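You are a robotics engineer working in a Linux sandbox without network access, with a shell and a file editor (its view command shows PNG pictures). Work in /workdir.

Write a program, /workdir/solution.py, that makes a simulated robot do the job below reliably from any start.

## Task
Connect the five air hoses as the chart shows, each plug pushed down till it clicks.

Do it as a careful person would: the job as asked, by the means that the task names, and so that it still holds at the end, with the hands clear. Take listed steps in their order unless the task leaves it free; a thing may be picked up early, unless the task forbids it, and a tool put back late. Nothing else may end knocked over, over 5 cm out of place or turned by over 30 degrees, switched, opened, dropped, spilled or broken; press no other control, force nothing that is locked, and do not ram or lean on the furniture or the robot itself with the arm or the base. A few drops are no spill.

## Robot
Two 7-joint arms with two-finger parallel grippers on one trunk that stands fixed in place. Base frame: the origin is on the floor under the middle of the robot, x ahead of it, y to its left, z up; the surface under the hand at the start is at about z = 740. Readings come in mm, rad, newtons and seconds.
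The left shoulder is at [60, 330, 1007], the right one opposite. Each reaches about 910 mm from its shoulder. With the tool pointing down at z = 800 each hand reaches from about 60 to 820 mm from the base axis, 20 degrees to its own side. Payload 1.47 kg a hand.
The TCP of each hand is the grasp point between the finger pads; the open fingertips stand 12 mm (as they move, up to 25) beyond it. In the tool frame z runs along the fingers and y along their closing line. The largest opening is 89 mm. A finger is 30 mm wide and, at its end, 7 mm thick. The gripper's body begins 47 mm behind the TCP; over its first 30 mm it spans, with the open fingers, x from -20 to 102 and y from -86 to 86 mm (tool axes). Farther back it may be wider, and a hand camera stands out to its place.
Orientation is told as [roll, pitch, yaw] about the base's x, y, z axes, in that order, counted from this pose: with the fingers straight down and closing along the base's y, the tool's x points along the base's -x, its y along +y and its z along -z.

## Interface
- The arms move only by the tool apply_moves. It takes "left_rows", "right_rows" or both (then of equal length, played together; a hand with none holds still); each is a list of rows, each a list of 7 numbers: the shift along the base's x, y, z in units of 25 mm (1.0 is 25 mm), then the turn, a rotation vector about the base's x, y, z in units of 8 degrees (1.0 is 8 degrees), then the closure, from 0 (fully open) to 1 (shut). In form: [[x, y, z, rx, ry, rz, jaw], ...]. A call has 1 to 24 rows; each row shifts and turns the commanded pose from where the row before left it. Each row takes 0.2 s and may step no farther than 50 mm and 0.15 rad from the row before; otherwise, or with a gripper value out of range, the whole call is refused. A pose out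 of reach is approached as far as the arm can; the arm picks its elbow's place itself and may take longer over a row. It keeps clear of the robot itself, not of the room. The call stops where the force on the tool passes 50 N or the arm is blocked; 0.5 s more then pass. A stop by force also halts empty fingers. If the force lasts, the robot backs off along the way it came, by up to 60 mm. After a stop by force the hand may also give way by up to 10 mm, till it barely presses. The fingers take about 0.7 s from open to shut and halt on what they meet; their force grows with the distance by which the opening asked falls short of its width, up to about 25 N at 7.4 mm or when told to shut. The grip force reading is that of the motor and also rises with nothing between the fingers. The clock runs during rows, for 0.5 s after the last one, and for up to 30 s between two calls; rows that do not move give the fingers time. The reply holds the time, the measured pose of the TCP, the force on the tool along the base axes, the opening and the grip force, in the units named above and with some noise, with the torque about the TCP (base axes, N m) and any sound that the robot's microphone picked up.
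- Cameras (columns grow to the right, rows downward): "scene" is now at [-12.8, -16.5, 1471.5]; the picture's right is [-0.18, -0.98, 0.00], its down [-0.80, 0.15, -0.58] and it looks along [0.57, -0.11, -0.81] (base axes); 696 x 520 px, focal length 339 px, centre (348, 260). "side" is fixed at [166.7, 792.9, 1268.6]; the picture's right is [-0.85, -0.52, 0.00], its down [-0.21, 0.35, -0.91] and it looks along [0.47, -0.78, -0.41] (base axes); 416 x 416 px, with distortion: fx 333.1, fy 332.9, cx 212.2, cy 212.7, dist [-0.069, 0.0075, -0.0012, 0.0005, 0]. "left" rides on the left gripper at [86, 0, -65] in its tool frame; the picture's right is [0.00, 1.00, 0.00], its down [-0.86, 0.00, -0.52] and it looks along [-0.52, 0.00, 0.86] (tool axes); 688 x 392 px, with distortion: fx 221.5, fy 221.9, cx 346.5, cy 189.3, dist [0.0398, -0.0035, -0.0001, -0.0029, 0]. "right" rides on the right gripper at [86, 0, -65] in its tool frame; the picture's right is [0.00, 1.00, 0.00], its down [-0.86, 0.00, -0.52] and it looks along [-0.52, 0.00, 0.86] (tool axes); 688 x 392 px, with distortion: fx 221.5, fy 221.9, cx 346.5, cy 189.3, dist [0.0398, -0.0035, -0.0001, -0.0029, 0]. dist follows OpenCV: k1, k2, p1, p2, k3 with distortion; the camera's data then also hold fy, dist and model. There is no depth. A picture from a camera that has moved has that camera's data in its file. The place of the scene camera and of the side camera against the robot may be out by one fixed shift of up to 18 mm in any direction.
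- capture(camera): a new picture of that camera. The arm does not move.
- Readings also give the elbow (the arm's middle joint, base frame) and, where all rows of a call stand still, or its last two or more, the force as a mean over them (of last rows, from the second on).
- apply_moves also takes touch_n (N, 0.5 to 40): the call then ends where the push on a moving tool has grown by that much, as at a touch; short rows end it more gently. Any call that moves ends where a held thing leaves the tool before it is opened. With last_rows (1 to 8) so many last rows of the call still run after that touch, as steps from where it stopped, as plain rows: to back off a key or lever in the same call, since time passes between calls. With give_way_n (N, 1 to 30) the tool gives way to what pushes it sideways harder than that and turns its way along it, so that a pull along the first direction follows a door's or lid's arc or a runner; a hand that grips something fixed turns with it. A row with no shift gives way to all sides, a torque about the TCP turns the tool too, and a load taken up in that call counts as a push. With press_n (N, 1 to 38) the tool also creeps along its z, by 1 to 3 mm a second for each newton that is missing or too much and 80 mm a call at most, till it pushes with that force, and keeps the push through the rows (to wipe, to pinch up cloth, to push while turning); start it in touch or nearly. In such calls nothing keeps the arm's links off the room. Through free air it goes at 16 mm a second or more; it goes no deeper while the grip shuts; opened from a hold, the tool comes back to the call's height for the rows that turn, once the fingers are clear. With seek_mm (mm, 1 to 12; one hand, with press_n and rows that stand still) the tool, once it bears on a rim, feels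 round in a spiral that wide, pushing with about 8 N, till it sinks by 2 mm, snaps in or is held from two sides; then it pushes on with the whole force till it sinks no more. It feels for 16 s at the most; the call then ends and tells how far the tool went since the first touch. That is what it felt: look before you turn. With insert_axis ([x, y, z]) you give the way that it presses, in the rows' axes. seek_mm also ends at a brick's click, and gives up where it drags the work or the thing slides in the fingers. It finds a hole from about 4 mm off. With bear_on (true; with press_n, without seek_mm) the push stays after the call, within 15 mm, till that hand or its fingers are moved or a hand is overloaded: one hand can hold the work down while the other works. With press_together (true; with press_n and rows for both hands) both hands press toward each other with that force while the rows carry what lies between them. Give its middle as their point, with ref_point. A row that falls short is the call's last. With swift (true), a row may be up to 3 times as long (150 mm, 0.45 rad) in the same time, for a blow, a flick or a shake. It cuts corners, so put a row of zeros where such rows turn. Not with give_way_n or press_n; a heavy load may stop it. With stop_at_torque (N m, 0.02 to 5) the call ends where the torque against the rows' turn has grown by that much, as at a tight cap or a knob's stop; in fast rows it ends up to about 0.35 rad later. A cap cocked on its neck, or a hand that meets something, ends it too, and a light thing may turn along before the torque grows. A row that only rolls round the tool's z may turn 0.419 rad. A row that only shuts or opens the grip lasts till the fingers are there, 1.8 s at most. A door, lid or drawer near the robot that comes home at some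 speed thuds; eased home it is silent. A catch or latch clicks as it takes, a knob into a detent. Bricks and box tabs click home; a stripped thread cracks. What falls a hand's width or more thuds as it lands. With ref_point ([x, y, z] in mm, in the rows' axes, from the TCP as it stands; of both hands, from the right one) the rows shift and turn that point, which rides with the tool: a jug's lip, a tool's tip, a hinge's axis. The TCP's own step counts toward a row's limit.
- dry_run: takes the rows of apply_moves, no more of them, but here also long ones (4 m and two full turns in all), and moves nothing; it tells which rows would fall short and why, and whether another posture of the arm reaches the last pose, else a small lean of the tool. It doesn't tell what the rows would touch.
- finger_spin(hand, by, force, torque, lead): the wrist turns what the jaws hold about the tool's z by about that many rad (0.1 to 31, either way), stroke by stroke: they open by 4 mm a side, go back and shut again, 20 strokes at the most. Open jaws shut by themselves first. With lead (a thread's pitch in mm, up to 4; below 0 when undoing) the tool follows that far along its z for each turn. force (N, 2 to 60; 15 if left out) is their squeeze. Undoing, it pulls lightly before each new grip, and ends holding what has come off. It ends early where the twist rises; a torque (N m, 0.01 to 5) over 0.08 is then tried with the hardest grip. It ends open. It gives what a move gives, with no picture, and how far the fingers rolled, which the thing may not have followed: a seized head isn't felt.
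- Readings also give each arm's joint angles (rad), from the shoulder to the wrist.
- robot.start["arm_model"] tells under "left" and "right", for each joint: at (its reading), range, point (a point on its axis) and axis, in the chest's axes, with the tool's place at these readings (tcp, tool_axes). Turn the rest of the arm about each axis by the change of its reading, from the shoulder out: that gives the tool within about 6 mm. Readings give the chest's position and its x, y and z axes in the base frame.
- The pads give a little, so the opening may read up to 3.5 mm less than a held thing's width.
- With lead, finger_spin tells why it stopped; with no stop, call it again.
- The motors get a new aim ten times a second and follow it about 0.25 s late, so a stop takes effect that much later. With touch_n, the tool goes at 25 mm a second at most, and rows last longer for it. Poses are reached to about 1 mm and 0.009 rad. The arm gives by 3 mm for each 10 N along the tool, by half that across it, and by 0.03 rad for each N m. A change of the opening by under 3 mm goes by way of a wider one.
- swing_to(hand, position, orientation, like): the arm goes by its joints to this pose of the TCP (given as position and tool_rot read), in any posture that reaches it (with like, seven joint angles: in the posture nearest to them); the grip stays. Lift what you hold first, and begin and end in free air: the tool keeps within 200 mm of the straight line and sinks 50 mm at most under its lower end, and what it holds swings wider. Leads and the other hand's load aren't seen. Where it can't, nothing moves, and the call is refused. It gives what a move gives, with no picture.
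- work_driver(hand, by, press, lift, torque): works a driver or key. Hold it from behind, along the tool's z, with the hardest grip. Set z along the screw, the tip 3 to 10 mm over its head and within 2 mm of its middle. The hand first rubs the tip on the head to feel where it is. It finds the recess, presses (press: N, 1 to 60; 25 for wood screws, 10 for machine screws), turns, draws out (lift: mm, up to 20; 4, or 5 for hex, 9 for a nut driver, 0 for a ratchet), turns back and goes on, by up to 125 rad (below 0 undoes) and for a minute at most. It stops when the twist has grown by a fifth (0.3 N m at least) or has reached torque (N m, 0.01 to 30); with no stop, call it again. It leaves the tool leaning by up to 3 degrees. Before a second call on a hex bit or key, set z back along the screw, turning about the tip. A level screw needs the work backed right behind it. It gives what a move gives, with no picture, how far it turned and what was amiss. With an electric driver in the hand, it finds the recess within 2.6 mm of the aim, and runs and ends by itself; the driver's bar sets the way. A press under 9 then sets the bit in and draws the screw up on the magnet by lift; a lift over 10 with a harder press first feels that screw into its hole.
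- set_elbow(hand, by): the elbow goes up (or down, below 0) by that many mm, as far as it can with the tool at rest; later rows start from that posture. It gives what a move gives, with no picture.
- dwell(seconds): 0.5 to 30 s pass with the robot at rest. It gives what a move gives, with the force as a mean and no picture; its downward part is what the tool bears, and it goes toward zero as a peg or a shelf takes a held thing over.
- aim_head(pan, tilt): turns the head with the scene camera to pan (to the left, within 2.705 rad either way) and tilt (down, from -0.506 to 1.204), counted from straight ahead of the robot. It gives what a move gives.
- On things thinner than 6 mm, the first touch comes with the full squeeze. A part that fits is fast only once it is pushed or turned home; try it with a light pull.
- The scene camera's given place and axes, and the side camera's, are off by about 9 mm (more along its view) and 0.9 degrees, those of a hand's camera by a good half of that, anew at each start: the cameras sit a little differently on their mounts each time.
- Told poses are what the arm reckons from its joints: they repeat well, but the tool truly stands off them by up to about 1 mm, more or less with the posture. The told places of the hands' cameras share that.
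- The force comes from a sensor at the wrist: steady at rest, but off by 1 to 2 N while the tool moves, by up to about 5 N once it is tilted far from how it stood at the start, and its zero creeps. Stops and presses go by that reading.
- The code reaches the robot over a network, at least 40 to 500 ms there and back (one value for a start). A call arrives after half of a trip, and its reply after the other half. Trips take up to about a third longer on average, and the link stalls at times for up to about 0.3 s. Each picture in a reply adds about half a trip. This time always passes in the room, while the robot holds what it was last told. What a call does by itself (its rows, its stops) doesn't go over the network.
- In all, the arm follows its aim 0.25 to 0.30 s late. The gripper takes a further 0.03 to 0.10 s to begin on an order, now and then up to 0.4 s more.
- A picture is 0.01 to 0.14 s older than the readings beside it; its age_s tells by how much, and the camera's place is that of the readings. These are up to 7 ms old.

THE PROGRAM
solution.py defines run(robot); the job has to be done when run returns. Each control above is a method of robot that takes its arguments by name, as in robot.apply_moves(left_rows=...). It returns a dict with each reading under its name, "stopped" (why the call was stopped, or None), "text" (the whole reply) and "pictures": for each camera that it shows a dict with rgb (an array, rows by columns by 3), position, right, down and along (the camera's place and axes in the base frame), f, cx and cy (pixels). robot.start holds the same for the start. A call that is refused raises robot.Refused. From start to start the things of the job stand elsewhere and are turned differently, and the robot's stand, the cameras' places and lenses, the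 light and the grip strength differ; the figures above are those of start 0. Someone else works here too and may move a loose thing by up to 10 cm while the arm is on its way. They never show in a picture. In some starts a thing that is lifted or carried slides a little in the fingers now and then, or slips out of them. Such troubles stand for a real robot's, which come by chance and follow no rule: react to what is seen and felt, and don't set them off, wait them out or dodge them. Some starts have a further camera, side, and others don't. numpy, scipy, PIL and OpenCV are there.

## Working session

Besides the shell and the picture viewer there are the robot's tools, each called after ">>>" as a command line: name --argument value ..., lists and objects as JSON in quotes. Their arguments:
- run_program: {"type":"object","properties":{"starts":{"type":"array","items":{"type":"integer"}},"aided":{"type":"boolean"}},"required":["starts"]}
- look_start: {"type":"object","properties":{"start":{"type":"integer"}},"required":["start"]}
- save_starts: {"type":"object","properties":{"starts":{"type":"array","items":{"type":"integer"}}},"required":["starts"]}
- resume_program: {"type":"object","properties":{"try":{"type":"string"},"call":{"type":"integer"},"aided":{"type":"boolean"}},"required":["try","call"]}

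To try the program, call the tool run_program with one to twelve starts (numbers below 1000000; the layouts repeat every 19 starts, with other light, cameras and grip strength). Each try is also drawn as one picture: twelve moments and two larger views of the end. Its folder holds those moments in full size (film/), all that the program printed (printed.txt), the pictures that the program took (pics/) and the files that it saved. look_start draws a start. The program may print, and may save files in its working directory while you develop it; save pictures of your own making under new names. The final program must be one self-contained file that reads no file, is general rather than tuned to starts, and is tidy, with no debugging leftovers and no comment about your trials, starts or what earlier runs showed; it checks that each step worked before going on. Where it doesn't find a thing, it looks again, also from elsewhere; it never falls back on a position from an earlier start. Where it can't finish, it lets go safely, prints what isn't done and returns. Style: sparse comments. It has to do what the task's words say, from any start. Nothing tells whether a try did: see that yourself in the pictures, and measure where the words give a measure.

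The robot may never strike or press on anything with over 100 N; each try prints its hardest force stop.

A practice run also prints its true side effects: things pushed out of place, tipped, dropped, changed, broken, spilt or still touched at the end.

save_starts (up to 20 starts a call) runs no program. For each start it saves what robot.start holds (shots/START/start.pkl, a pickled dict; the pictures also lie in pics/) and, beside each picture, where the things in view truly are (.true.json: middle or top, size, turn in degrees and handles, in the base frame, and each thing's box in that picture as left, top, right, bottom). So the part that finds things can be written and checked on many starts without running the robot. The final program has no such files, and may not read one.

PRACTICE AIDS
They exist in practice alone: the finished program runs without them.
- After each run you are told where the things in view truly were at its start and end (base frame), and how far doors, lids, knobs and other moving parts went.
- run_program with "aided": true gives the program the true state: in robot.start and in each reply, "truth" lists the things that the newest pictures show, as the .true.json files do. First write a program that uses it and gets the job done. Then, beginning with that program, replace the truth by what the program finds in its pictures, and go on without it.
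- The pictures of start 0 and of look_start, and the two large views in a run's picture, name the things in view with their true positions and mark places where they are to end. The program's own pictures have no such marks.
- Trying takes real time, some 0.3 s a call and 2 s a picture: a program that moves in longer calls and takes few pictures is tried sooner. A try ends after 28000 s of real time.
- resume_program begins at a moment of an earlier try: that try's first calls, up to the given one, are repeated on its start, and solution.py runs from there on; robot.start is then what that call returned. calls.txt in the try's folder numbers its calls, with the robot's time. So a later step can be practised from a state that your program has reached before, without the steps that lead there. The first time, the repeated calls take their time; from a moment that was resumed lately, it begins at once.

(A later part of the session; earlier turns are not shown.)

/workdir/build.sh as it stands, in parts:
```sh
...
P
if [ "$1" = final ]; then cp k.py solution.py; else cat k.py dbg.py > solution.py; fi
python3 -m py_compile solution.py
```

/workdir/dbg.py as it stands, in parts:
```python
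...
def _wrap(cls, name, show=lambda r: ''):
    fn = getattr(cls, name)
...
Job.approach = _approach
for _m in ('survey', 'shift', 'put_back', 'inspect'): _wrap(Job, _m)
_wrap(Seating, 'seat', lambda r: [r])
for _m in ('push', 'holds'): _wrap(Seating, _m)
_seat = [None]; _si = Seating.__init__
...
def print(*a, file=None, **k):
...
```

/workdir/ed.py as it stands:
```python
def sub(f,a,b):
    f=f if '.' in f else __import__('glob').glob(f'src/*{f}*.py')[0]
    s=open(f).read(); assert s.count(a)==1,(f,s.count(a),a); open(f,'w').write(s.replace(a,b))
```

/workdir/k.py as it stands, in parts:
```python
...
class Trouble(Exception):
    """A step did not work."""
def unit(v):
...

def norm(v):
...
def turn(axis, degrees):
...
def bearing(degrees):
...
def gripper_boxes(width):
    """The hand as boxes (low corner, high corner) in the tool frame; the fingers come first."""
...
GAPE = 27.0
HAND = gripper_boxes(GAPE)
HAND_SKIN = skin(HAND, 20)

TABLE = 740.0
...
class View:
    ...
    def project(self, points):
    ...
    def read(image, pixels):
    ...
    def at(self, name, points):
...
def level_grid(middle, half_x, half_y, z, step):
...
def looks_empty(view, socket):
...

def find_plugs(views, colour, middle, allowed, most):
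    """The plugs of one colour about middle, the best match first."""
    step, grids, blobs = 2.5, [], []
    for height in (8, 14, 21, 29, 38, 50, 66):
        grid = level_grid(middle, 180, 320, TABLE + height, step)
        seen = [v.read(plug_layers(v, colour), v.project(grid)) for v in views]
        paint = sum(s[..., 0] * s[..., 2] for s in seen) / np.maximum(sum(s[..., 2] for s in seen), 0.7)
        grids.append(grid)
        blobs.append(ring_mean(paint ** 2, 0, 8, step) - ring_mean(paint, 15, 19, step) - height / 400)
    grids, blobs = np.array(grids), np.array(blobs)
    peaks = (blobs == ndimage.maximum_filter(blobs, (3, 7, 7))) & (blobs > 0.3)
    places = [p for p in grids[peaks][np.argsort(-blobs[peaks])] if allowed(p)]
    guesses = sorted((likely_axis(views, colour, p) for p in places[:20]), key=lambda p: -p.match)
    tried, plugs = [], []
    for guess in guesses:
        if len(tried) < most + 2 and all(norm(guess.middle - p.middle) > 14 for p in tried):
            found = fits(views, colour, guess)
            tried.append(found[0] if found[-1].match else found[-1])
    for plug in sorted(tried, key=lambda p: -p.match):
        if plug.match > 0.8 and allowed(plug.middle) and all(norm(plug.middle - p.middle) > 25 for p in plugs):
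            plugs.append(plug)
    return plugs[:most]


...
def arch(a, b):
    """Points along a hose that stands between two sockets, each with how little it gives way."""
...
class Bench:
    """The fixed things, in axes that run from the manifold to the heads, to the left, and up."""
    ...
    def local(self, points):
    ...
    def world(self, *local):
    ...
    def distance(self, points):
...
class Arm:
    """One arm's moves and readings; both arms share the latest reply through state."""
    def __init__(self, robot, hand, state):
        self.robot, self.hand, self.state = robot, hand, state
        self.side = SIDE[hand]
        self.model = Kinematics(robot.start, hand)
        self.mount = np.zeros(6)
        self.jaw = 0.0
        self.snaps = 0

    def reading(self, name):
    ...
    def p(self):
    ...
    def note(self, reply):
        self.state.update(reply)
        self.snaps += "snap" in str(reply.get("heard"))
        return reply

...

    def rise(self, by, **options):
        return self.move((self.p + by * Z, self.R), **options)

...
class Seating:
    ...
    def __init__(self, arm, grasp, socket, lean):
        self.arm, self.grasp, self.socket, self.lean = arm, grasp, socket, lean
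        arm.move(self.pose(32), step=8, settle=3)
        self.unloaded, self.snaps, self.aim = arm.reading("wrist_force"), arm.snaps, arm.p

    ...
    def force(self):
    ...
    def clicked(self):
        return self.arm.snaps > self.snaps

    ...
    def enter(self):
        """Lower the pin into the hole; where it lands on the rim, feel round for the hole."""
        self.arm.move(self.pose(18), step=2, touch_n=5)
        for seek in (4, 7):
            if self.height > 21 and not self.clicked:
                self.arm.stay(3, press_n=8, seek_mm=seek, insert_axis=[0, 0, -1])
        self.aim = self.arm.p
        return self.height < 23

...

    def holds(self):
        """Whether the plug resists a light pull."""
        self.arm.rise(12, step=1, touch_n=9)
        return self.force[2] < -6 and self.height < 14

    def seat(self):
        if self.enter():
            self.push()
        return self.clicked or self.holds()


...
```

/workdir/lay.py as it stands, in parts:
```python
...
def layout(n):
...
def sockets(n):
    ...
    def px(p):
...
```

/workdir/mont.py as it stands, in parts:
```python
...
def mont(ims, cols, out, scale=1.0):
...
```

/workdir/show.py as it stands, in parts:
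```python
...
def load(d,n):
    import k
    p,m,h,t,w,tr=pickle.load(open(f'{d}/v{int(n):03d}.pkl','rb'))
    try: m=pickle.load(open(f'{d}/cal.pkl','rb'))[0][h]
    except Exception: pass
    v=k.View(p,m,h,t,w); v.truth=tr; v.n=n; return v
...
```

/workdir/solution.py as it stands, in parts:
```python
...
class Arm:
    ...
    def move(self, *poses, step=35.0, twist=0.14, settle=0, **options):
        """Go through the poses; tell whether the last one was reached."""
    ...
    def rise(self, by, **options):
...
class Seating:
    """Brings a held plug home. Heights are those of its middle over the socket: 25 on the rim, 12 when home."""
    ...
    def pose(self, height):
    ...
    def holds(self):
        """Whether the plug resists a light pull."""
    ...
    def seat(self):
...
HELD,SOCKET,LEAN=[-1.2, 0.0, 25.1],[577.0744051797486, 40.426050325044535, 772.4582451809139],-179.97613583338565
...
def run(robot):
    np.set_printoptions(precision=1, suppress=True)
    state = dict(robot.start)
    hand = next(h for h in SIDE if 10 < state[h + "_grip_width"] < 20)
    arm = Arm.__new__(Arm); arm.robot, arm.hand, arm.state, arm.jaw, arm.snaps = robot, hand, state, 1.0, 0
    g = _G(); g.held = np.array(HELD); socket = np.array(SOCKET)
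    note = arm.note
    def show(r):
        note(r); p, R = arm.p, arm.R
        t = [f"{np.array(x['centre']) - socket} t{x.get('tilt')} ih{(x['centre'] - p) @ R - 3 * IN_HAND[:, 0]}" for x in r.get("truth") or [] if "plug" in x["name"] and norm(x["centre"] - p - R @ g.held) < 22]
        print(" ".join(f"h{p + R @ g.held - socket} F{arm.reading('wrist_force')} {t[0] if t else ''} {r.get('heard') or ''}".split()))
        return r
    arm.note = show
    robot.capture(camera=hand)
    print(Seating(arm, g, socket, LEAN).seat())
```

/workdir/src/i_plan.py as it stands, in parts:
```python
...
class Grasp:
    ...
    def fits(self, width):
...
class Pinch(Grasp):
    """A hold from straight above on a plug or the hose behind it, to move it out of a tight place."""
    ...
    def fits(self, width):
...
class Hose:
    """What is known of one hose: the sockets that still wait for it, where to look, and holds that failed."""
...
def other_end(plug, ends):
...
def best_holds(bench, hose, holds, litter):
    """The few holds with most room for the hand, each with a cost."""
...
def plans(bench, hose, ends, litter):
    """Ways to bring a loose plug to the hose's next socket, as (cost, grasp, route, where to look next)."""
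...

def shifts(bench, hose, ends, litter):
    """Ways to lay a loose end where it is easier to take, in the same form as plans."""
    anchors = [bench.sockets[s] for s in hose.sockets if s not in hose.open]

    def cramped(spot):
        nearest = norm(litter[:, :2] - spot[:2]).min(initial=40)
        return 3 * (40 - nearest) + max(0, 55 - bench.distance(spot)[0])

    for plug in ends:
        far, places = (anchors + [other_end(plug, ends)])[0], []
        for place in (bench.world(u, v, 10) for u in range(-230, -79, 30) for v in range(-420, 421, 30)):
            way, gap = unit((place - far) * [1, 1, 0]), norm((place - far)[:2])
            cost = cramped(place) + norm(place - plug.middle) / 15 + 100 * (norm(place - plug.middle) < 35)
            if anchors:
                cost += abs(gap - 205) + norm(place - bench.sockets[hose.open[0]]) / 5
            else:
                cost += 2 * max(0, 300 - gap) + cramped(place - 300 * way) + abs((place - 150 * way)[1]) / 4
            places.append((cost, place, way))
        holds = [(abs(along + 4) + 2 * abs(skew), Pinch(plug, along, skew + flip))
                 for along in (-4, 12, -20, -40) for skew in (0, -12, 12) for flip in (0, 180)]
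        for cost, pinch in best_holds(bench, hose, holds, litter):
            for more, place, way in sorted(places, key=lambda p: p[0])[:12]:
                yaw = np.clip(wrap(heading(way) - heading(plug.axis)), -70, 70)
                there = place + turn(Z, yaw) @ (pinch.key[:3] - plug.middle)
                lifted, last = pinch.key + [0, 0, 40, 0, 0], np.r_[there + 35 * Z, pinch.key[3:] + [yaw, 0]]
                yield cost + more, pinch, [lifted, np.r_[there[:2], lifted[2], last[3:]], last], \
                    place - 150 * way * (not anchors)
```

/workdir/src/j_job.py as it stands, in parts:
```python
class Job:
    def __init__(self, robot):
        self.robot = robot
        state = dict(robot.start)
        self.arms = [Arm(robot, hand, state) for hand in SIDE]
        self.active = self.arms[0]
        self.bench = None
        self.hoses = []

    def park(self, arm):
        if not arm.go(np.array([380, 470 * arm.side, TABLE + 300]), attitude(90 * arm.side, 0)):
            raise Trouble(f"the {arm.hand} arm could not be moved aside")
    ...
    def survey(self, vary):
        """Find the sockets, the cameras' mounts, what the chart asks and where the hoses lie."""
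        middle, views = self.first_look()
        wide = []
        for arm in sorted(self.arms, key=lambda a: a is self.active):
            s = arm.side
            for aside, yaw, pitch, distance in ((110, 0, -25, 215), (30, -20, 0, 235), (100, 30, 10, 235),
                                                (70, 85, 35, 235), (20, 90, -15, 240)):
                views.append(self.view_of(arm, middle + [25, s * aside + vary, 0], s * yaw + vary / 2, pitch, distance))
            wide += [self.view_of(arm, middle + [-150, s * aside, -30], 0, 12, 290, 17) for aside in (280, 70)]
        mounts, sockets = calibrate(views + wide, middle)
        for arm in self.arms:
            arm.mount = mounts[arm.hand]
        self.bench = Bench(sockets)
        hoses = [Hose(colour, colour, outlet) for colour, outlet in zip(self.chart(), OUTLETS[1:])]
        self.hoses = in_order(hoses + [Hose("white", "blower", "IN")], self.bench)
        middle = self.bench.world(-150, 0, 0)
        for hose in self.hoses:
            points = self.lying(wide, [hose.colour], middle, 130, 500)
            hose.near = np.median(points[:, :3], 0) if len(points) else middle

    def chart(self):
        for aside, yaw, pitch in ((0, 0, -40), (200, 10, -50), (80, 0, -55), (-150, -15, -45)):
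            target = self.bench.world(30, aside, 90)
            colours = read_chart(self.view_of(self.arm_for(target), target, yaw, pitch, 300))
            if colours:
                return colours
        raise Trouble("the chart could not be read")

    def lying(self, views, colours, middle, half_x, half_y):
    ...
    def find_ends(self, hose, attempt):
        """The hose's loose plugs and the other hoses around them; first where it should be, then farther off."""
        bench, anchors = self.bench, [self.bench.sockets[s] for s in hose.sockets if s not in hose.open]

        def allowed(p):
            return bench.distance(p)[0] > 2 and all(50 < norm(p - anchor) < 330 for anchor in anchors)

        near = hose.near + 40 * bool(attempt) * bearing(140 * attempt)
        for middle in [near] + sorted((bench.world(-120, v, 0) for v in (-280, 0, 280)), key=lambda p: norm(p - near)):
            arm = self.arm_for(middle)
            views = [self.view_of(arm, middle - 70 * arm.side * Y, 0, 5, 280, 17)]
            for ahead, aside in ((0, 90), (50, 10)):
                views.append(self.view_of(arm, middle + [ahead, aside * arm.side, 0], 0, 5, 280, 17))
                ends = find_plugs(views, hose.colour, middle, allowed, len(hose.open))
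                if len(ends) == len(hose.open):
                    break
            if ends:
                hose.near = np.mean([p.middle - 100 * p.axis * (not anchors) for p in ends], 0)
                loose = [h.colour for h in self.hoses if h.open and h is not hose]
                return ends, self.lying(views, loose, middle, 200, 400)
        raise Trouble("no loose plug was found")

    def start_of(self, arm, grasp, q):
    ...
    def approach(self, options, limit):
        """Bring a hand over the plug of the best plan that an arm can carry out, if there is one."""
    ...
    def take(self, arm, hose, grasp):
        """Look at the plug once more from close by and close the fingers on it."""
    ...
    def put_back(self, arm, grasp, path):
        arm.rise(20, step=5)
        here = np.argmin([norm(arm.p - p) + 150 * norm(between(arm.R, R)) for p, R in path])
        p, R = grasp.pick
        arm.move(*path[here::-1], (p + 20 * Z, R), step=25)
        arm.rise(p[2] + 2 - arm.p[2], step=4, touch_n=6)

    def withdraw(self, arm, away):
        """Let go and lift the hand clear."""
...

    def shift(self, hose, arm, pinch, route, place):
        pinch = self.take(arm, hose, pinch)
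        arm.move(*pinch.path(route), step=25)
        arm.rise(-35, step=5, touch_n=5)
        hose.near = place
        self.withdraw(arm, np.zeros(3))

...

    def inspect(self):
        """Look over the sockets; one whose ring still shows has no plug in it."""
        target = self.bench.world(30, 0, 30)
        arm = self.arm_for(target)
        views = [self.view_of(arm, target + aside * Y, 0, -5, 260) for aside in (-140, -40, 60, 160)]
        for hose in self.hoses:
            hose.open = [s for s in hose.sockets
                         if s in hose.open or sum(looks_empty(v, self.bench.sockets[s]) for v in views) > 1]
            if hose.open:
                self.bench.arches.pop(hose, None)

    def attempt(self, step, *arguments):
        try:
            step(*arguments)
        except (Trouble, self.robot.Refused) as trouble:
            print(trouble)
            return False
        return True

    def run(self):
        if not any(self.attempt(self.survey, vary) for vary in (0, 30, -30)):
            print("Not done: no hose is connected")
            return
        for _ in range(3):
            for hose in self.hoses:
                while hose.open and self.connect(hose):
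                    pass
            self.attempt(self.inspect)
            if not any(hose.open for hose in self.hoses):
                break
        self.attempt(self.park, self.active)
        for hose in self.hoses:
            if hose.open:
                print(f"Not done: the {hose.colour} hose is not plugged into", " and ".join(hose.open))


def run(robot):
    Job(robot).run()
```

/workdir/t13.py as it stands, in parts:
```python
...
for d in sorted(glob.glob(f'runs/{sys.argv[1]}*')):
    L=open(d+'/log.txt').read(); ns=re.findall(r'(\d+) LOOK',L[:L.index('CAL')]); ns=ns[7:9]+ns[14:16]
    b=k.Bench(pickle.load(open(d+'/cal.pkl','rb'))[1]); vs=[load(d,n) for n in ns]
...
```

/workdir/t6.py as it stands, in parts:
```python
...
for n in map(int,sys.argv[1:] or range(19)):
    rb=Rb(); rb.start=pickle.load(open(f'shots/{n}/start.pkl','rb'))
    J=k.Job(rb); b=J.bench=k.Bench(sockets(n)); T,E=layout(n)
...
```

View /workdir/v/a.png

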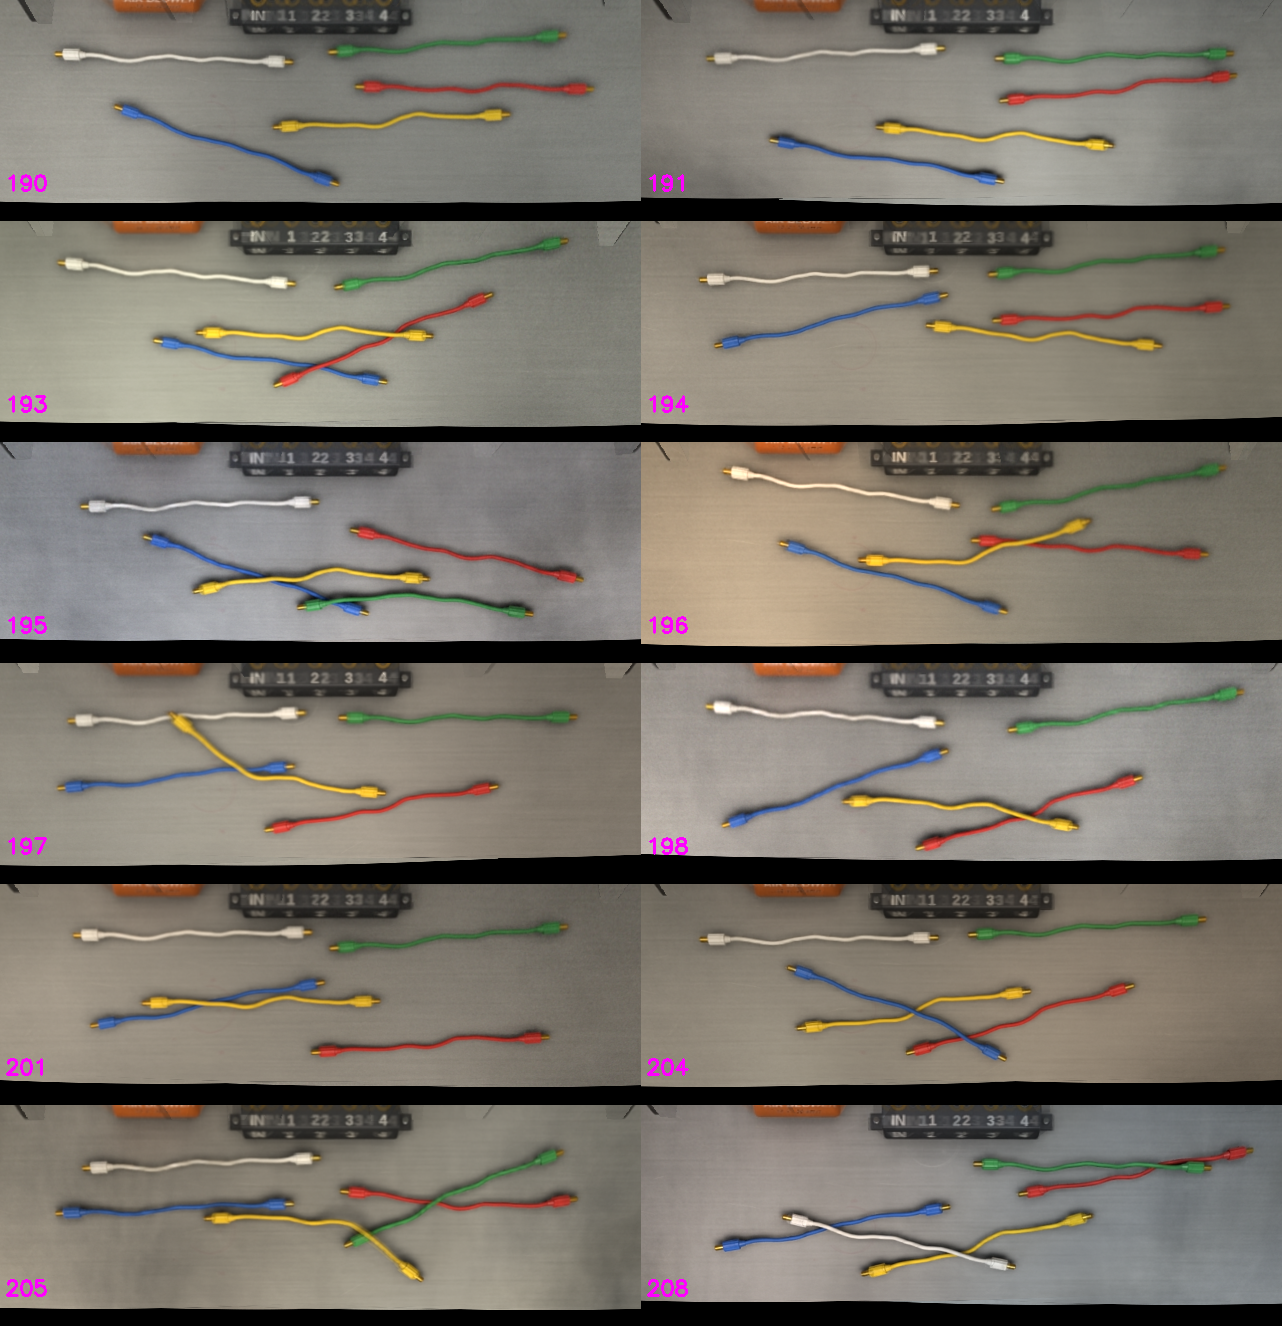

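```bash
cd /workdir && for f in $(grep -l 'HEARD pop' runs/0*/log.txt); do for n in $(grep 'HEARD pop' $f | awk '{print $1}'); do r=$(echo $f | sed -E 's/runs\/0*([0-9]+)_start([0-9]+).*/\1 \2/'); echo "== $r $n"; ./L $r $((n-3)) $n | cut -c1-130 | tail -5; done; done
```

```text
== 10 382 601
598 ap l [594.2,201.8,805.7] F[0.0,0.0,0.0] w 27.10
599 ap l [594.0,202.2,775.0] F[-0.1,-0.1,0.1] w 27.10 r[587.0,215.0,751.0]t71 ih[-2.4,0.5,25.6] 8
600 ap l [594.0,202.2,775.2] F[-0.1,-0.3,0.0] w 16.10 r[586.0,215.0,751.0]t71 ih[-2.1,-0.3,26.0]
< take Plug([585.9,215.5,753.0] way 121 dip 24 m 0.99) err 2 held [-0.5,-0.0,24.4]
601 ap l [685.7,194.1,835.8] F[0.0,-0.2,-0.2] w 16.10 r[697.0,188.0,814.0]t34 ih[-0.5,0.3,22.8] HEARD pop
== 10 387 849
846 ap l [600.5,108.5,766.0] F[2.1,-2.0,-0.9] w 27.40 r[604.0,134.0,749.0]t94 ih[-4.3,-2.5,28.1] 8
847 ap l [600.5,108.5,766.1] F[2.1,-2.0,-1.2] w 15.50 r[606.0,133.0,749.0]t93 ih[-4.6,-0.3,27.7]
< take Plug([605.4,132.9,750.1] way 77 dip -4 m 0.98) err 2 held [-3.7,-0.0,27.0]
848 ap l [657.0,44.6,840.4] F[-4.6,-4.5,1.0] w 15.50 r[673.0,38.0,816.0]t10 ih[-2.9,-0.6,27.4]
849 ap l [731.4,49.6,832.4] F[-0.9,-3.6,-0.2] w 15.50 r[741.0,46.0,812.0]t62 ih[0.9,-0.2,20.2] HEARD pop
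== 11 584 249
246 ap r [556.6,-73.3,806.8] F[0.0,0.6,0.2] w 27.20 8
247 ap r [557.0,-73.8,806.9] F[0.2,0.7,0.1] w 4.80
< take Plug([530.0,-64.4,759.0] way 161 dip 50 m 0.97) err 999 held [0.6,-0.0,14.7]
248 ap r [509.6,-64.9,835.1] F[41.5,6.0,-10.2] w 5.20
249 ap r [489.8,-62.0,796.2] F[0.1,0.7,0.2] w 4.80 5 HEARD pop
```

```bash
cd /workdir && ./P 11 587 256 && python3 - <<'E'
from ed import sub
sub('solution.py','''    print(Seating(arm, g, socket, LEAN).seat())''','''    arm.note = note; s = Seating(arm, g, socket, LEAN); print(s.seat()); arm.note = show
    print('holds', s.holds())
    for _ in range(8):
        arm.rise(3, step=2, settle=1)
        if state.get('heard'): break''')
E
```

```text
(no output)
```

>>> resume_program --try "011_start587" --call 256 --aided true

```text
start 587: the program ran to its end; ended at 450 s after 14 calls; force stops 0; side effects: ah red hose a is still touched; picture: runs/018_start587/film.png
truly, at the start (base frame, mm): white air hose middle [621.0, 246.0, 744.0]; white hose plug middle [642.0, 400.0, 748.0], turned 172.0 degrees; white hose plug middle [599.0, 92.0, 748.0], turned 172.0 degrees; green air hose middle [613.0, -178.0, 744.0]; green hose plug middle [609.0, -23.0, 748.0], turned -178.0 degrees; green hose plug middle [616.0, -334.0, 748.0], turned -178.0 degrees; red air hose middle [470.0, -54.0, 744.0]; red hose plug middle [450.0, 100.0, 748.0], turned -171.0 degrees; red hose plug middle [490.0, -208.0, 748.0], turned -172.0 degrees; blue air hose middle [540.0, 179.0, 744.0]; blue hose plug middle [531.0, 335.0, 748.0], turned -178.0 degrees; blue hose plug middle [549.0, 24.0, 748.0], turned -179.0 degrees; yellow air hose middle [530.0, 105.0, 747.0]; yellow hose plug middle [588.0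, 248.0, 748.0], turned -53.0 degrees; yellow hose plug middle [494.0, -46.0, 748.0], turned 173.0 degrees
truly, at the end (base frame, mm): white air hose middle [621.0, 246.0, 744.0]; white hose plug middle [642.0, 400.0, 748.0], turned 172.0 degrees; white hose plug middle [599.0, 92.0, 748.0], turned 172.0 degrees; green air hose middle [707.0, 19.0, 855.0]; green hose plug middle [679.0, 96.0, 782.0], turned 168.0 degrees; green hose plug middle [745.0, -50.0, 776.0], turned -123.0 degrees; red air hose middle [669.0, 80.0, 828.0]; red hose plug middle [744.0, 140.0, 776.0], turned -9.0 degrees; red hose plug middle [585.0, -6.0, 756.0], turned 100.0 degrees; blue air hose middle [709.0, -72.0, 854.0]; blue hose plug middle [679.0, 4.0, 782.0], turned 67.0 degrees; blue hose plug middle [745.0, -145.0, 776.0], turned -164.0 degrees; yellow air hose middle [719.0, 16.0, 857.0]; yellow hose plug middle [745.0, 45.0, 777.0], turned -30.0 degrees; yellow hose plug middle [678.0, -42.0, 782.0], turned 79.0 degrees; hose chart middle [944.0, 431.0, 873.0], turned -87.0 degrees
True
h[-5. 1.7 11.1] F[ 1.3 -0.3 -1. ] [-2.7 0.3 9.2] t4 ih[-6.5 -0.6 26.8]
holds False
h[-5.2 1.7 11.2] F[ 5.9 -0.9 -5.2] [-2.7 0.3 9.2] t5 ih[-6.6 -0.5 27. ]
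```

```bash
cd /workdir && python3 - <<'E'
from ed import sub
sub('solution.py','''    print('holds', s.holds())
    for _ in range(8):
        arm.rise(3, step=2, settle=1)
        if state.get('heard'): break''','''    for _ in range(14):
        arm.move(s.pose(s.height + 3), step=2, settle=1)
        if 'pop' in str(state.get('heard')): break''')
E
```

```text
(no output)
```

>>> resume_program --try "011_start587" --call 256 --aided true

```text
start 587: the program ran to its end; ended at 463 s after 22 calls; force stops 0; side effects: ah red hose a is still touched; picture: runs/019_start587/film.png
truly, at the start (base frame, mm): white air hose middle [621.0, 246.0, 744.0]; white hose plug middle [642.0, 400.0, 748.0], turned 172.0 degrees; white hose plug middle [599.0, 92.0, 748.0], turned 172.0 degrees; green air hose middle [613.0, -178.0, 744.0]; green hose plug middle [609.0, -23.0, 748.0], turned -178.0 degrees; green hose plug middle [616.0, -334.0, 748.0], turned -178.0 degrees; red air hose middle [470.0, -54.0, 744.0]; red hose plug middle [450.0, 100.0, 748.0], turned -171.0 degrees; red hose plug middle [490.0, -208.0, 748.0], turned -172.0 degrees; blue air hose middle [540.0, 179.0, 744.0]; blue hose plug middle [531.0, 335.0, 748.0], turned -178.0 degrees; blue hose plug middle [549.0, 24.0, 748.0], turned -179.0 degrees; yellow air hose middle [530.0, 105.0, 747.0]; yellow hose plug middle [588.0, 248.0, 748.0], turned -53.0 degrees; yellow hose plug middle [494.0, -46.0, 748.0], turned 173.0 degrees
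truly, at the end (base frame, mm): white air hose middle [621.0, 246.0, 744.0]; white hose plug middle [642.0, 400.0, 748.0], turned 172.0 degrees; white hose plug middle [599.0, 92.0, 748.0], turned 172.0 degrees; green air hose middle [708.0, 18.0, 855.0]; green hose plug middle [679.0, 96.0, 782.0], turned 168.0 degrees; green hose plug middle [745.0, -50.0, 776.0], turned -123.0 degrees; red air hose middle [681.0, 81.0, 836.0]; red hose plug middle [756.0, 137.0, 799.0], turned -8.0 degrees; red hose plug middle [591.0, 4.0, 756.0], turned 97.0 degrees; blue air hose middle [708.0, -72.0, 854.0]; blue hose plug middle [679.0, 4.0, 782.0], turned 67.0 degrees; blue hose plug middle [745.0, -145.0, 776.0], turned -164.0 degrees; yellow air hose middle [719.0, 16.0, 857.0]; yellow hose plug middle [745.0, 45.0, 777.0], turned -30.0 degrees; yellow hose plug middle [678.0, -42.0, 782.0], turned 79.0 degrees; hose chart middle [944.0, 431.0, 873.0], turned -87.0 degrees
True
h[-3.1 1. 10.4] F[-2.2 0.2 2.6] [-1.7 0.3 9.2] t0 ih[-5.9 -0.2 25.7]
h[-2.4 0.8 10.5] F[-6.2 1.6 1.3] [-1.7 0.3 9.2] t1 ih[-5.2 -0.3 25.3]
h[-1.6 0.4 10.7] F[-7.7 1.8 -0.5] [-0.7 0.3 9.2] t3 ih[-5.2 0.2 25.5]
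h[-1.2 0.2 10.7] F[-7.1 1.8 -3.8] [-0.7 -0.7 9.2] t4 ih[-5. -0.8 25.5]
h[-1. 0.2 10.8] F[-6.8 1.3 -6.6] [-0.7 -0.7 9.2] t4 ih[-4.9 -0.8 25.5]
h[-0.9 0.3 10.8] F[-6.8 2.2 -9.2] [-0.7 -0.7 9.2] t5 ih[-4.8 -0.9 25.4]
h[-0.7 0.2 11.1] F[ -7.5 2.5 -11.7] [ 0.3 -0.7 9.2] t5 ih[-5.2 -0.5 26.1]
h[-0.2 0.1 12.8] F[ -7.7 2. -12.4] [ 0.3 -0.7 11.2] t6 ih[-5. -0.6 25.5]
h[ 9.5 -2.1 33.8] F[ 0.8 -0.2 0.2] [ 9.3 -2.7 32.2] t10 ih[-4.3 -0.7 25.1] pop
```

```bash
cd /workdir && cat > /tmp/e2.py <<'E'
from ed import sub
sub('c_grip','''HAND = gripper_boxes(GAPE)
''','''HAND = np.r_[gripper_boxes(GAPE), [((-15, -GAPE / 2, -10), (15, GAPE / 2, 25))]]
''')
sub('i_seat','''    def holds(self):
        """Whether the plug resists a light pull."""
        self.arm.rise(12, step=1, touch_n=9)
        return self.force[2] < -6 and self.height < 14

''','')
sub('i_seat','self.clicked or self.holds()','self.clicked')
sub('i_seat','arm.reading("wrist_force"), arm.snaps, arm.p','arm.reading("wrist_force"), arm.heard["snap"], arm.p')
sub('i_seat','self.arm.snaps > self.snaps','self.arm.heard["snap"] > self.snaps')
sub('h_arm','''        self.snaps = 0
''','''        self.heard = {"snap": 0, "pop": 0}
''')
sub('h_arm','''        self.snaps += "snap" in str(reply.get("heard"))
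''','''        for sound in self.heard:
            self.heard[sound] += sound in str(reply.get("heard"))
''')
sub('h_arm','''    def rise(self''','''    def carry(self, *poses):
        """Move with a hose, stopping before a snag could pull a seated plug out."""
        return self.move(*poses, step=28, touch_n=9)

    def rise(self''')
sub('f_plug','''def find_plugs(''','''def lies_over(view, upper, lower, grid, zone):
    """Whether the hose of the upper colour cuts the picture of the lower one in two."""
    pieces, _ = ndimage.label(view.at(lower, grid) * view.at("clear", grid) * zone > 0.45, np.ones((3, 3)))
    large = 1 + np.flatnonzero(np.bincount(pieces.ravel())[1:] > 100)
    gaps = sum(ndimage.distance_transform_edt(pieces != i) < 11 for i in large) > 1
    return (gaps * view.at(upper, grid)).sum() > 20


def find_plugs(''')
s=open('src/i_plan.py').read()
a=s.index('def shifts(')
s=s[:a]+'''def shifts(bench, hose, ends, litter, sooner):
    """Ways to lay a loose end in the open, its hose off those that come sooner; in the same form as plans."""
    anchors = [bench.sockets[s] for s in hose.sockets if s not in hose.open]

    def cramped(spot):
        nearest = norm(litter[:, :2] - spot[:2]).min(initial=40)
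        return 3 * (40 - nearest) + max(0, 55 - bench.distance(spot)[0])

    def crossing(a, b):
        return 40 - norm(sooner[::4, None, :2] - np.linspace(a, b, 25)[:, :2]).min(initial=40)

    for plug in ends:
        far, places = (anchors + [other_end(plug, ends)])[0], []
        for place in (bench.world(u, v, 10) for u in range(-260, -79, 30) for v in range(-540, 541, 30)):
            way, gap = unit((place - far) * [1, 1, 0]), norm((place - far)[:2])
            cost = cramped(place) + norm(place - plug.middle) / 15 + 100 * (norm(place - plug.middle) < 35)
            if anchors:
                cost += abs(gap - 205) + norm(place - bench.sockets[hose.open[0]]) / 5
            else:
                tail = place - 300 * way
                cost += 2 * max(0, 300 - gap) + cramped(tail) + abs(place[1] + tail[1]) / 8
                cost += 10 * crossing(place, tail) + 2 * crossing(tail, far) + max(0, -230 - bench.local(place)[0])
            places.append((cost, place, way))
        holds = [(abs(along + 4) + 2 * abs(skew), Pinch(plug, along, skew + flip))
                 for along in (-4, 12, -20, -40, -58) for skew in (0, -12, 12) for flip in (0, 180)]
'''+s[s.index('        for cost, pinch in best_holds(bench, hose, holds, litter):\n            for more, place'):]
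open('src/i_plan.py','w').write(s)

sub('j_job','''        """The hose's loose plugs and the other hoses around them; first where it should be, then farther off."""''',
 '''        """The hose's loose plugs and pictures of them; first where it should be, then farther off."""''')
sub('j_job','''                loose = [h.colour for h in self.hoses if h.open and h is not hose]
                return ends, self.lying(views, loose, middle, 200, 400)
        raise Trouble("no loose plug was found")
''','''                return ends, views
        raise Trouble(f"no loose {hose.colour} plug was found")

    def lying_on(self, hose, views):
        grid = level_grid(self.bench.world(-145, self.bench.local(hose.near)[1], 0), 160, 300, TABLE + 6, 1.5)
        zone = self.bench.distance(grid).reshape(grid.shape[:2]) > 6
        return [h for h in self.hoses if len(h.open) == 2 and h is not hose
                and any(lies_over(view, h.colour, hose.colour, grid, zone) for view in views)]

    def litter(self, hose, others, views):
        """Weighted points of those other hoses that are not yet connected, around this one."""
        others = [h for h in others if h.open and h is not hose]
        lying = self.lying(views, [h.colour for h in others], hose.near, 240, 450)
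        return np.concatenate([lying] + [self.hanging(h) for h in others if len(h.open) == 1])

    def hanging(self, hose):
        """The rough course of a hose with one end or both plugged in."""
        return arch(*(hose.near if s in hose.open else self.bench.sockets[s] for s in hose.sockets))
''')
s=open('src/j_job.py').read()
a=s.index('    def shift(self'); b=s.index('    def inspect(self')
s=s[:a]+'''    def shift(self, hose, ends, views, sooner):
        litter, sooner = (self.litter(hose, others, views) for others in (self.hoses, sooner))
        plan = self.approach(shifts(self.bench, hose, ends, litter, sooner), np.inf)
        if not plan:
            raise Trouble(f"no hand can get at the {hose.colour} plug")
        arm, pinch, route, place = plan
        pinch = self.take(arm, hose, pinch)
        if arm.carry(*pinch.path(route)):
            hose.near = place
        arm.rise(-35, step=5, touch_n=5)
        self.withdraw(arm, np.zeros(3))

    def clear(self, pile, attempt):
        """Move the last hose of the pile off the others, or whatever lies on that one in turn."""
        hose = pile[-1]
        ends, views = self.find_ends(hose, attempt)
        above = [h for h in self.lying_on(hose, views) if h not in pile]
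        if above:
            self.clear(pile + above[:1], attempt)
        else:
            self.shift(hose, ends, views, pile + self.hoses[:self.hoses.index(hose)])

    def plug_in(self, hose, arm, grasp, route, tail):
        socket = self.bench.sockets[hose.open[0]]
        grasp = self.take(arm, hose, grasp)
        path, lean = grasp.path(route), route[-1][3]
        arrived = arm.carry(*path)
        if not (arrived and grasp.fits(arm.width) and Seating(arm, grasp, socket, lean).seat()):
            if not grasp.fits(arm.width):
                raise Trouble("the plug slipped out of the fingers")
            self.put_back(arm, grasp, path)
            raise Trouble("the plug did not click" if arrived else "the plug did not get to its socket")
        hose.open.pop(0)
        hose.near, hose.failed = tail, []
        if not hose.open:
            self.bench.arches[hose] = self.hanging(hose)
        self.withdraw(arm, bearing(lean))

    def connect(self, hose):
        """Plug in the hose's next end; first clear what lies on it, and move it where it lies badly."""
        limit = 130
        for attempt in range(10):
            try:
                ends, views = self.find_ends(hose, attempt)
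                above = self.lying_on(hose, views)
                if above and attempt % 5 < 3:
                    self.clear([hose, above[attempt % len(above)]], attempt)
                    continue
                plan = self.approach(plans(self.bench, hose, ends, self.litter(hose, self.hoses, views)), limit)
                if plan:
                    self.plug_in(hose, *plan)
                    return True
                limit *= 1.6
                self.shift(hose, ends, views, [])
            except (Trouble, self.robot.Refused) as trouble:
                print(f"{hose.colour} hose: {trouble}")
                self.attempt(self.withdraw, self.active, np.zeros(3))
        return False

'''+s[b:]
open('src/j_job.py','w').write(s)
sub('j_job','''        arm.rise(20, step=5)
''','''        arm.rise(20, step=5, touch_n=11)
''')
sub('j_job','''        arm.move(*path[here::-1], (p + 20 * Z, R), step=25)
''','''        arm.carry(*path[here::-1], (p + 20 * Z, R))
''')
sub('j_job','''        for hose in self.hoses:
            hose.open = [s for s in hose.sockets
                         if s in hose.open or sum(looks_empty(v, self.bench.sockets[s]) for v in views) > 1]
            if hose.open:
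                self.bench.arches.pop(hose, None)
''','''        for hose in self.hoses:
            for socket in hose.sockets:
                if socket not in hose.open and sum(looks_empty(v, self.bench.sockets[socket]) for v in views) > 1:
                    hose.open = [s for s in hose.sockets if s == socket or s in hose.open]
                    self.bench.arches.pop(hose, None)
                    self.reopened += 1

    @property
    def came_loose(self):
        """Whether a plug was heard to pop out and its socket has not been found yet."""
        return sum(arm.heard["pop"] for arm in self.arms) > self.reopened
''')
sub('j_job','''        self.hoses = []

''','''        self.hoses = []
        self.reopened = 0

''')
s=open('src/j_job.py').read()
a=s.index('        for _ in range(3):\n            for hose'); b=s.index('def run(robot)')
s=s[:a]+'''        self.attempt(self.connect_all)
        self.attempt(self.park, self.active)
        for hose in self.hoses:
            if hose.open:
                print(f"Not done: the {hose.colour} hose is not plugged into", " and ".join(hose.open))
        if self.came_loose:
            print("Not sure: a plug was heard to come loose, but no socket looks empty")


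'''+s[b:]
open('src/j_job.py','w').write(s)
sub('j_job','''    def attempt(self''','''    def connect_all(self):
        """Work through the hoses in order; one that will not go in waits till the others have had their turn."""
        setbacks = dict.fromkeys(self.hoses, 0)
        for _ in range(30):
            if self.came_loose or not any(hose.open for hose in self.hoses):
                self.inspect()
            waiting = [hose for hose in self.hoses if hose.open and setbacks[hose] < 3]
            if not waiting:
                break
            hose = min(waiting, key=setbacks.get)
            setbacks[hose] += not self.connect(hose)

    def attempt(self''')
sub('dbg.py',"('push', 'holds')","('push',)")
sub('dbg.py',"for _m in ('survey',","_wrap(Job, 'lying_on', lambda r: r)\nfor _m in ('survey',")
E
PYTHONPATH=. python3 /tmp/e2.py && ./build.sh && sed -i 's/^> grip\\|/^> lying\\|/; s/\\|^> grip/\\|^> lying/' S && cat > t14.py <<'E'
# offline: clearing plans on recorded survey views
import sys,re,k,time
from show import *
from lay import layout
np.set_printoptions(precision=0,suppress=True)
class Rb:
    class Refused(Exception): pass
k.Arm.go=lambda s,*a: True; k.Arm.can_follow=lambda s,p: True
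ims=[]
for name,top in (('011_start579','blue'),('011_start580','green'),('011_start584','blue'),('011_start588','white'),('009_start193','red'),('011_start585','yellow')):
    d='runs/'+name; n=int(name[9:])%19
    L=open(d+'/log.txt').read(); ns=re.findall(r'(\d+) LOOK',L[:L.index('CAL')]); ns=ns[7:9]+ns[14:16]; vs=[load(d,x) for x in ns]
    rb=Rb(); rb.start=pickle.load(open(f'shots/{n}/start.pkl','rb')); J=k.Job(rb); b=J.bench=k.Bench(pickle.load(open(d+'/cal.pkl','rb'))[1])
    J.hoses=tuple(k.Hose(c,c,s) for c,s in zip(['yellow','green','blue','red'],'4132'))+(k.Hose('white','blower','IN'),)
    if top=='red': J.hoses=J.hoses[2:]
    h=next(x for x in J.hoses if x.colour==top); E=layout(n)[1][top]; h.near=(E[0].middle+E[1].middle)/2
    t=time.time(); soon=J.hoses[:J.hoses.index(h)] or J.hoses[1:]
    S=list(k.shifts(b,h,E,J.litter(h,J.hoses,vs),J.litter(h,soon,vs))); arm,g,r,near=J.approach(S,1e9)
    print(name,arm.hand,g.style,min(s[0] for s in S).round(),next(s[0] for s in S if s[2] is r).round(),r[-1],round(time.time()-t,1))
    grid=k.level_grid(b.world(-150,0,0),165,600,746,2)
    W=[(v.at('clear',grid)/k.norm(grid-v.eye)**8)[...,None] for v in vs]
    v=sum(v.read(v.rgb,v.project(grid))*w for v,w in zip(vs,W))/(sum(W)+1e-40)
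    i=np.clip(v*1.15,0,255).astype(np.uint8)[::-1,::-1,::-1].copy(); px=lambda p:(int((grid[-1,-1,1]-p[1])/2),int((grid[-1,-1,0]-p[0])/2))
    cv2.line(i,px(r[-1]),px(2*near-r[-1][:3]),(255,0,255),2); cv2.arrowedLine(i,px(g.key),px(r[-1]),(0,0,0),1); ims.append(i)
mont(ims,2,'v/a.png',1)
E
python3 t14.py
```

```text
011_start579 left (-4, 0) 162.0 197.0 [417. 516. 785. 121.  57.] 1.0
011_start580 left (-4, 0) 63.0 120.0 [596. 305. 785.  83.  57.] 0.9
011_start584 right (-4, 0) 165.0 165.0 [ 498. -496.  785.  -87.   57.] 0.9
011_start588 left (12, 0) 205.0 205.0 [415. 420. 785.  94.  57.] 0.7
009_start193 left (12, 0) 34.0 34.0 [519. 172. 785.  91.  57.] 0.6
011_start585 left (-20, 0) 62.0 62.0 [398. 258. 785.  89.  57.] 1.0
```

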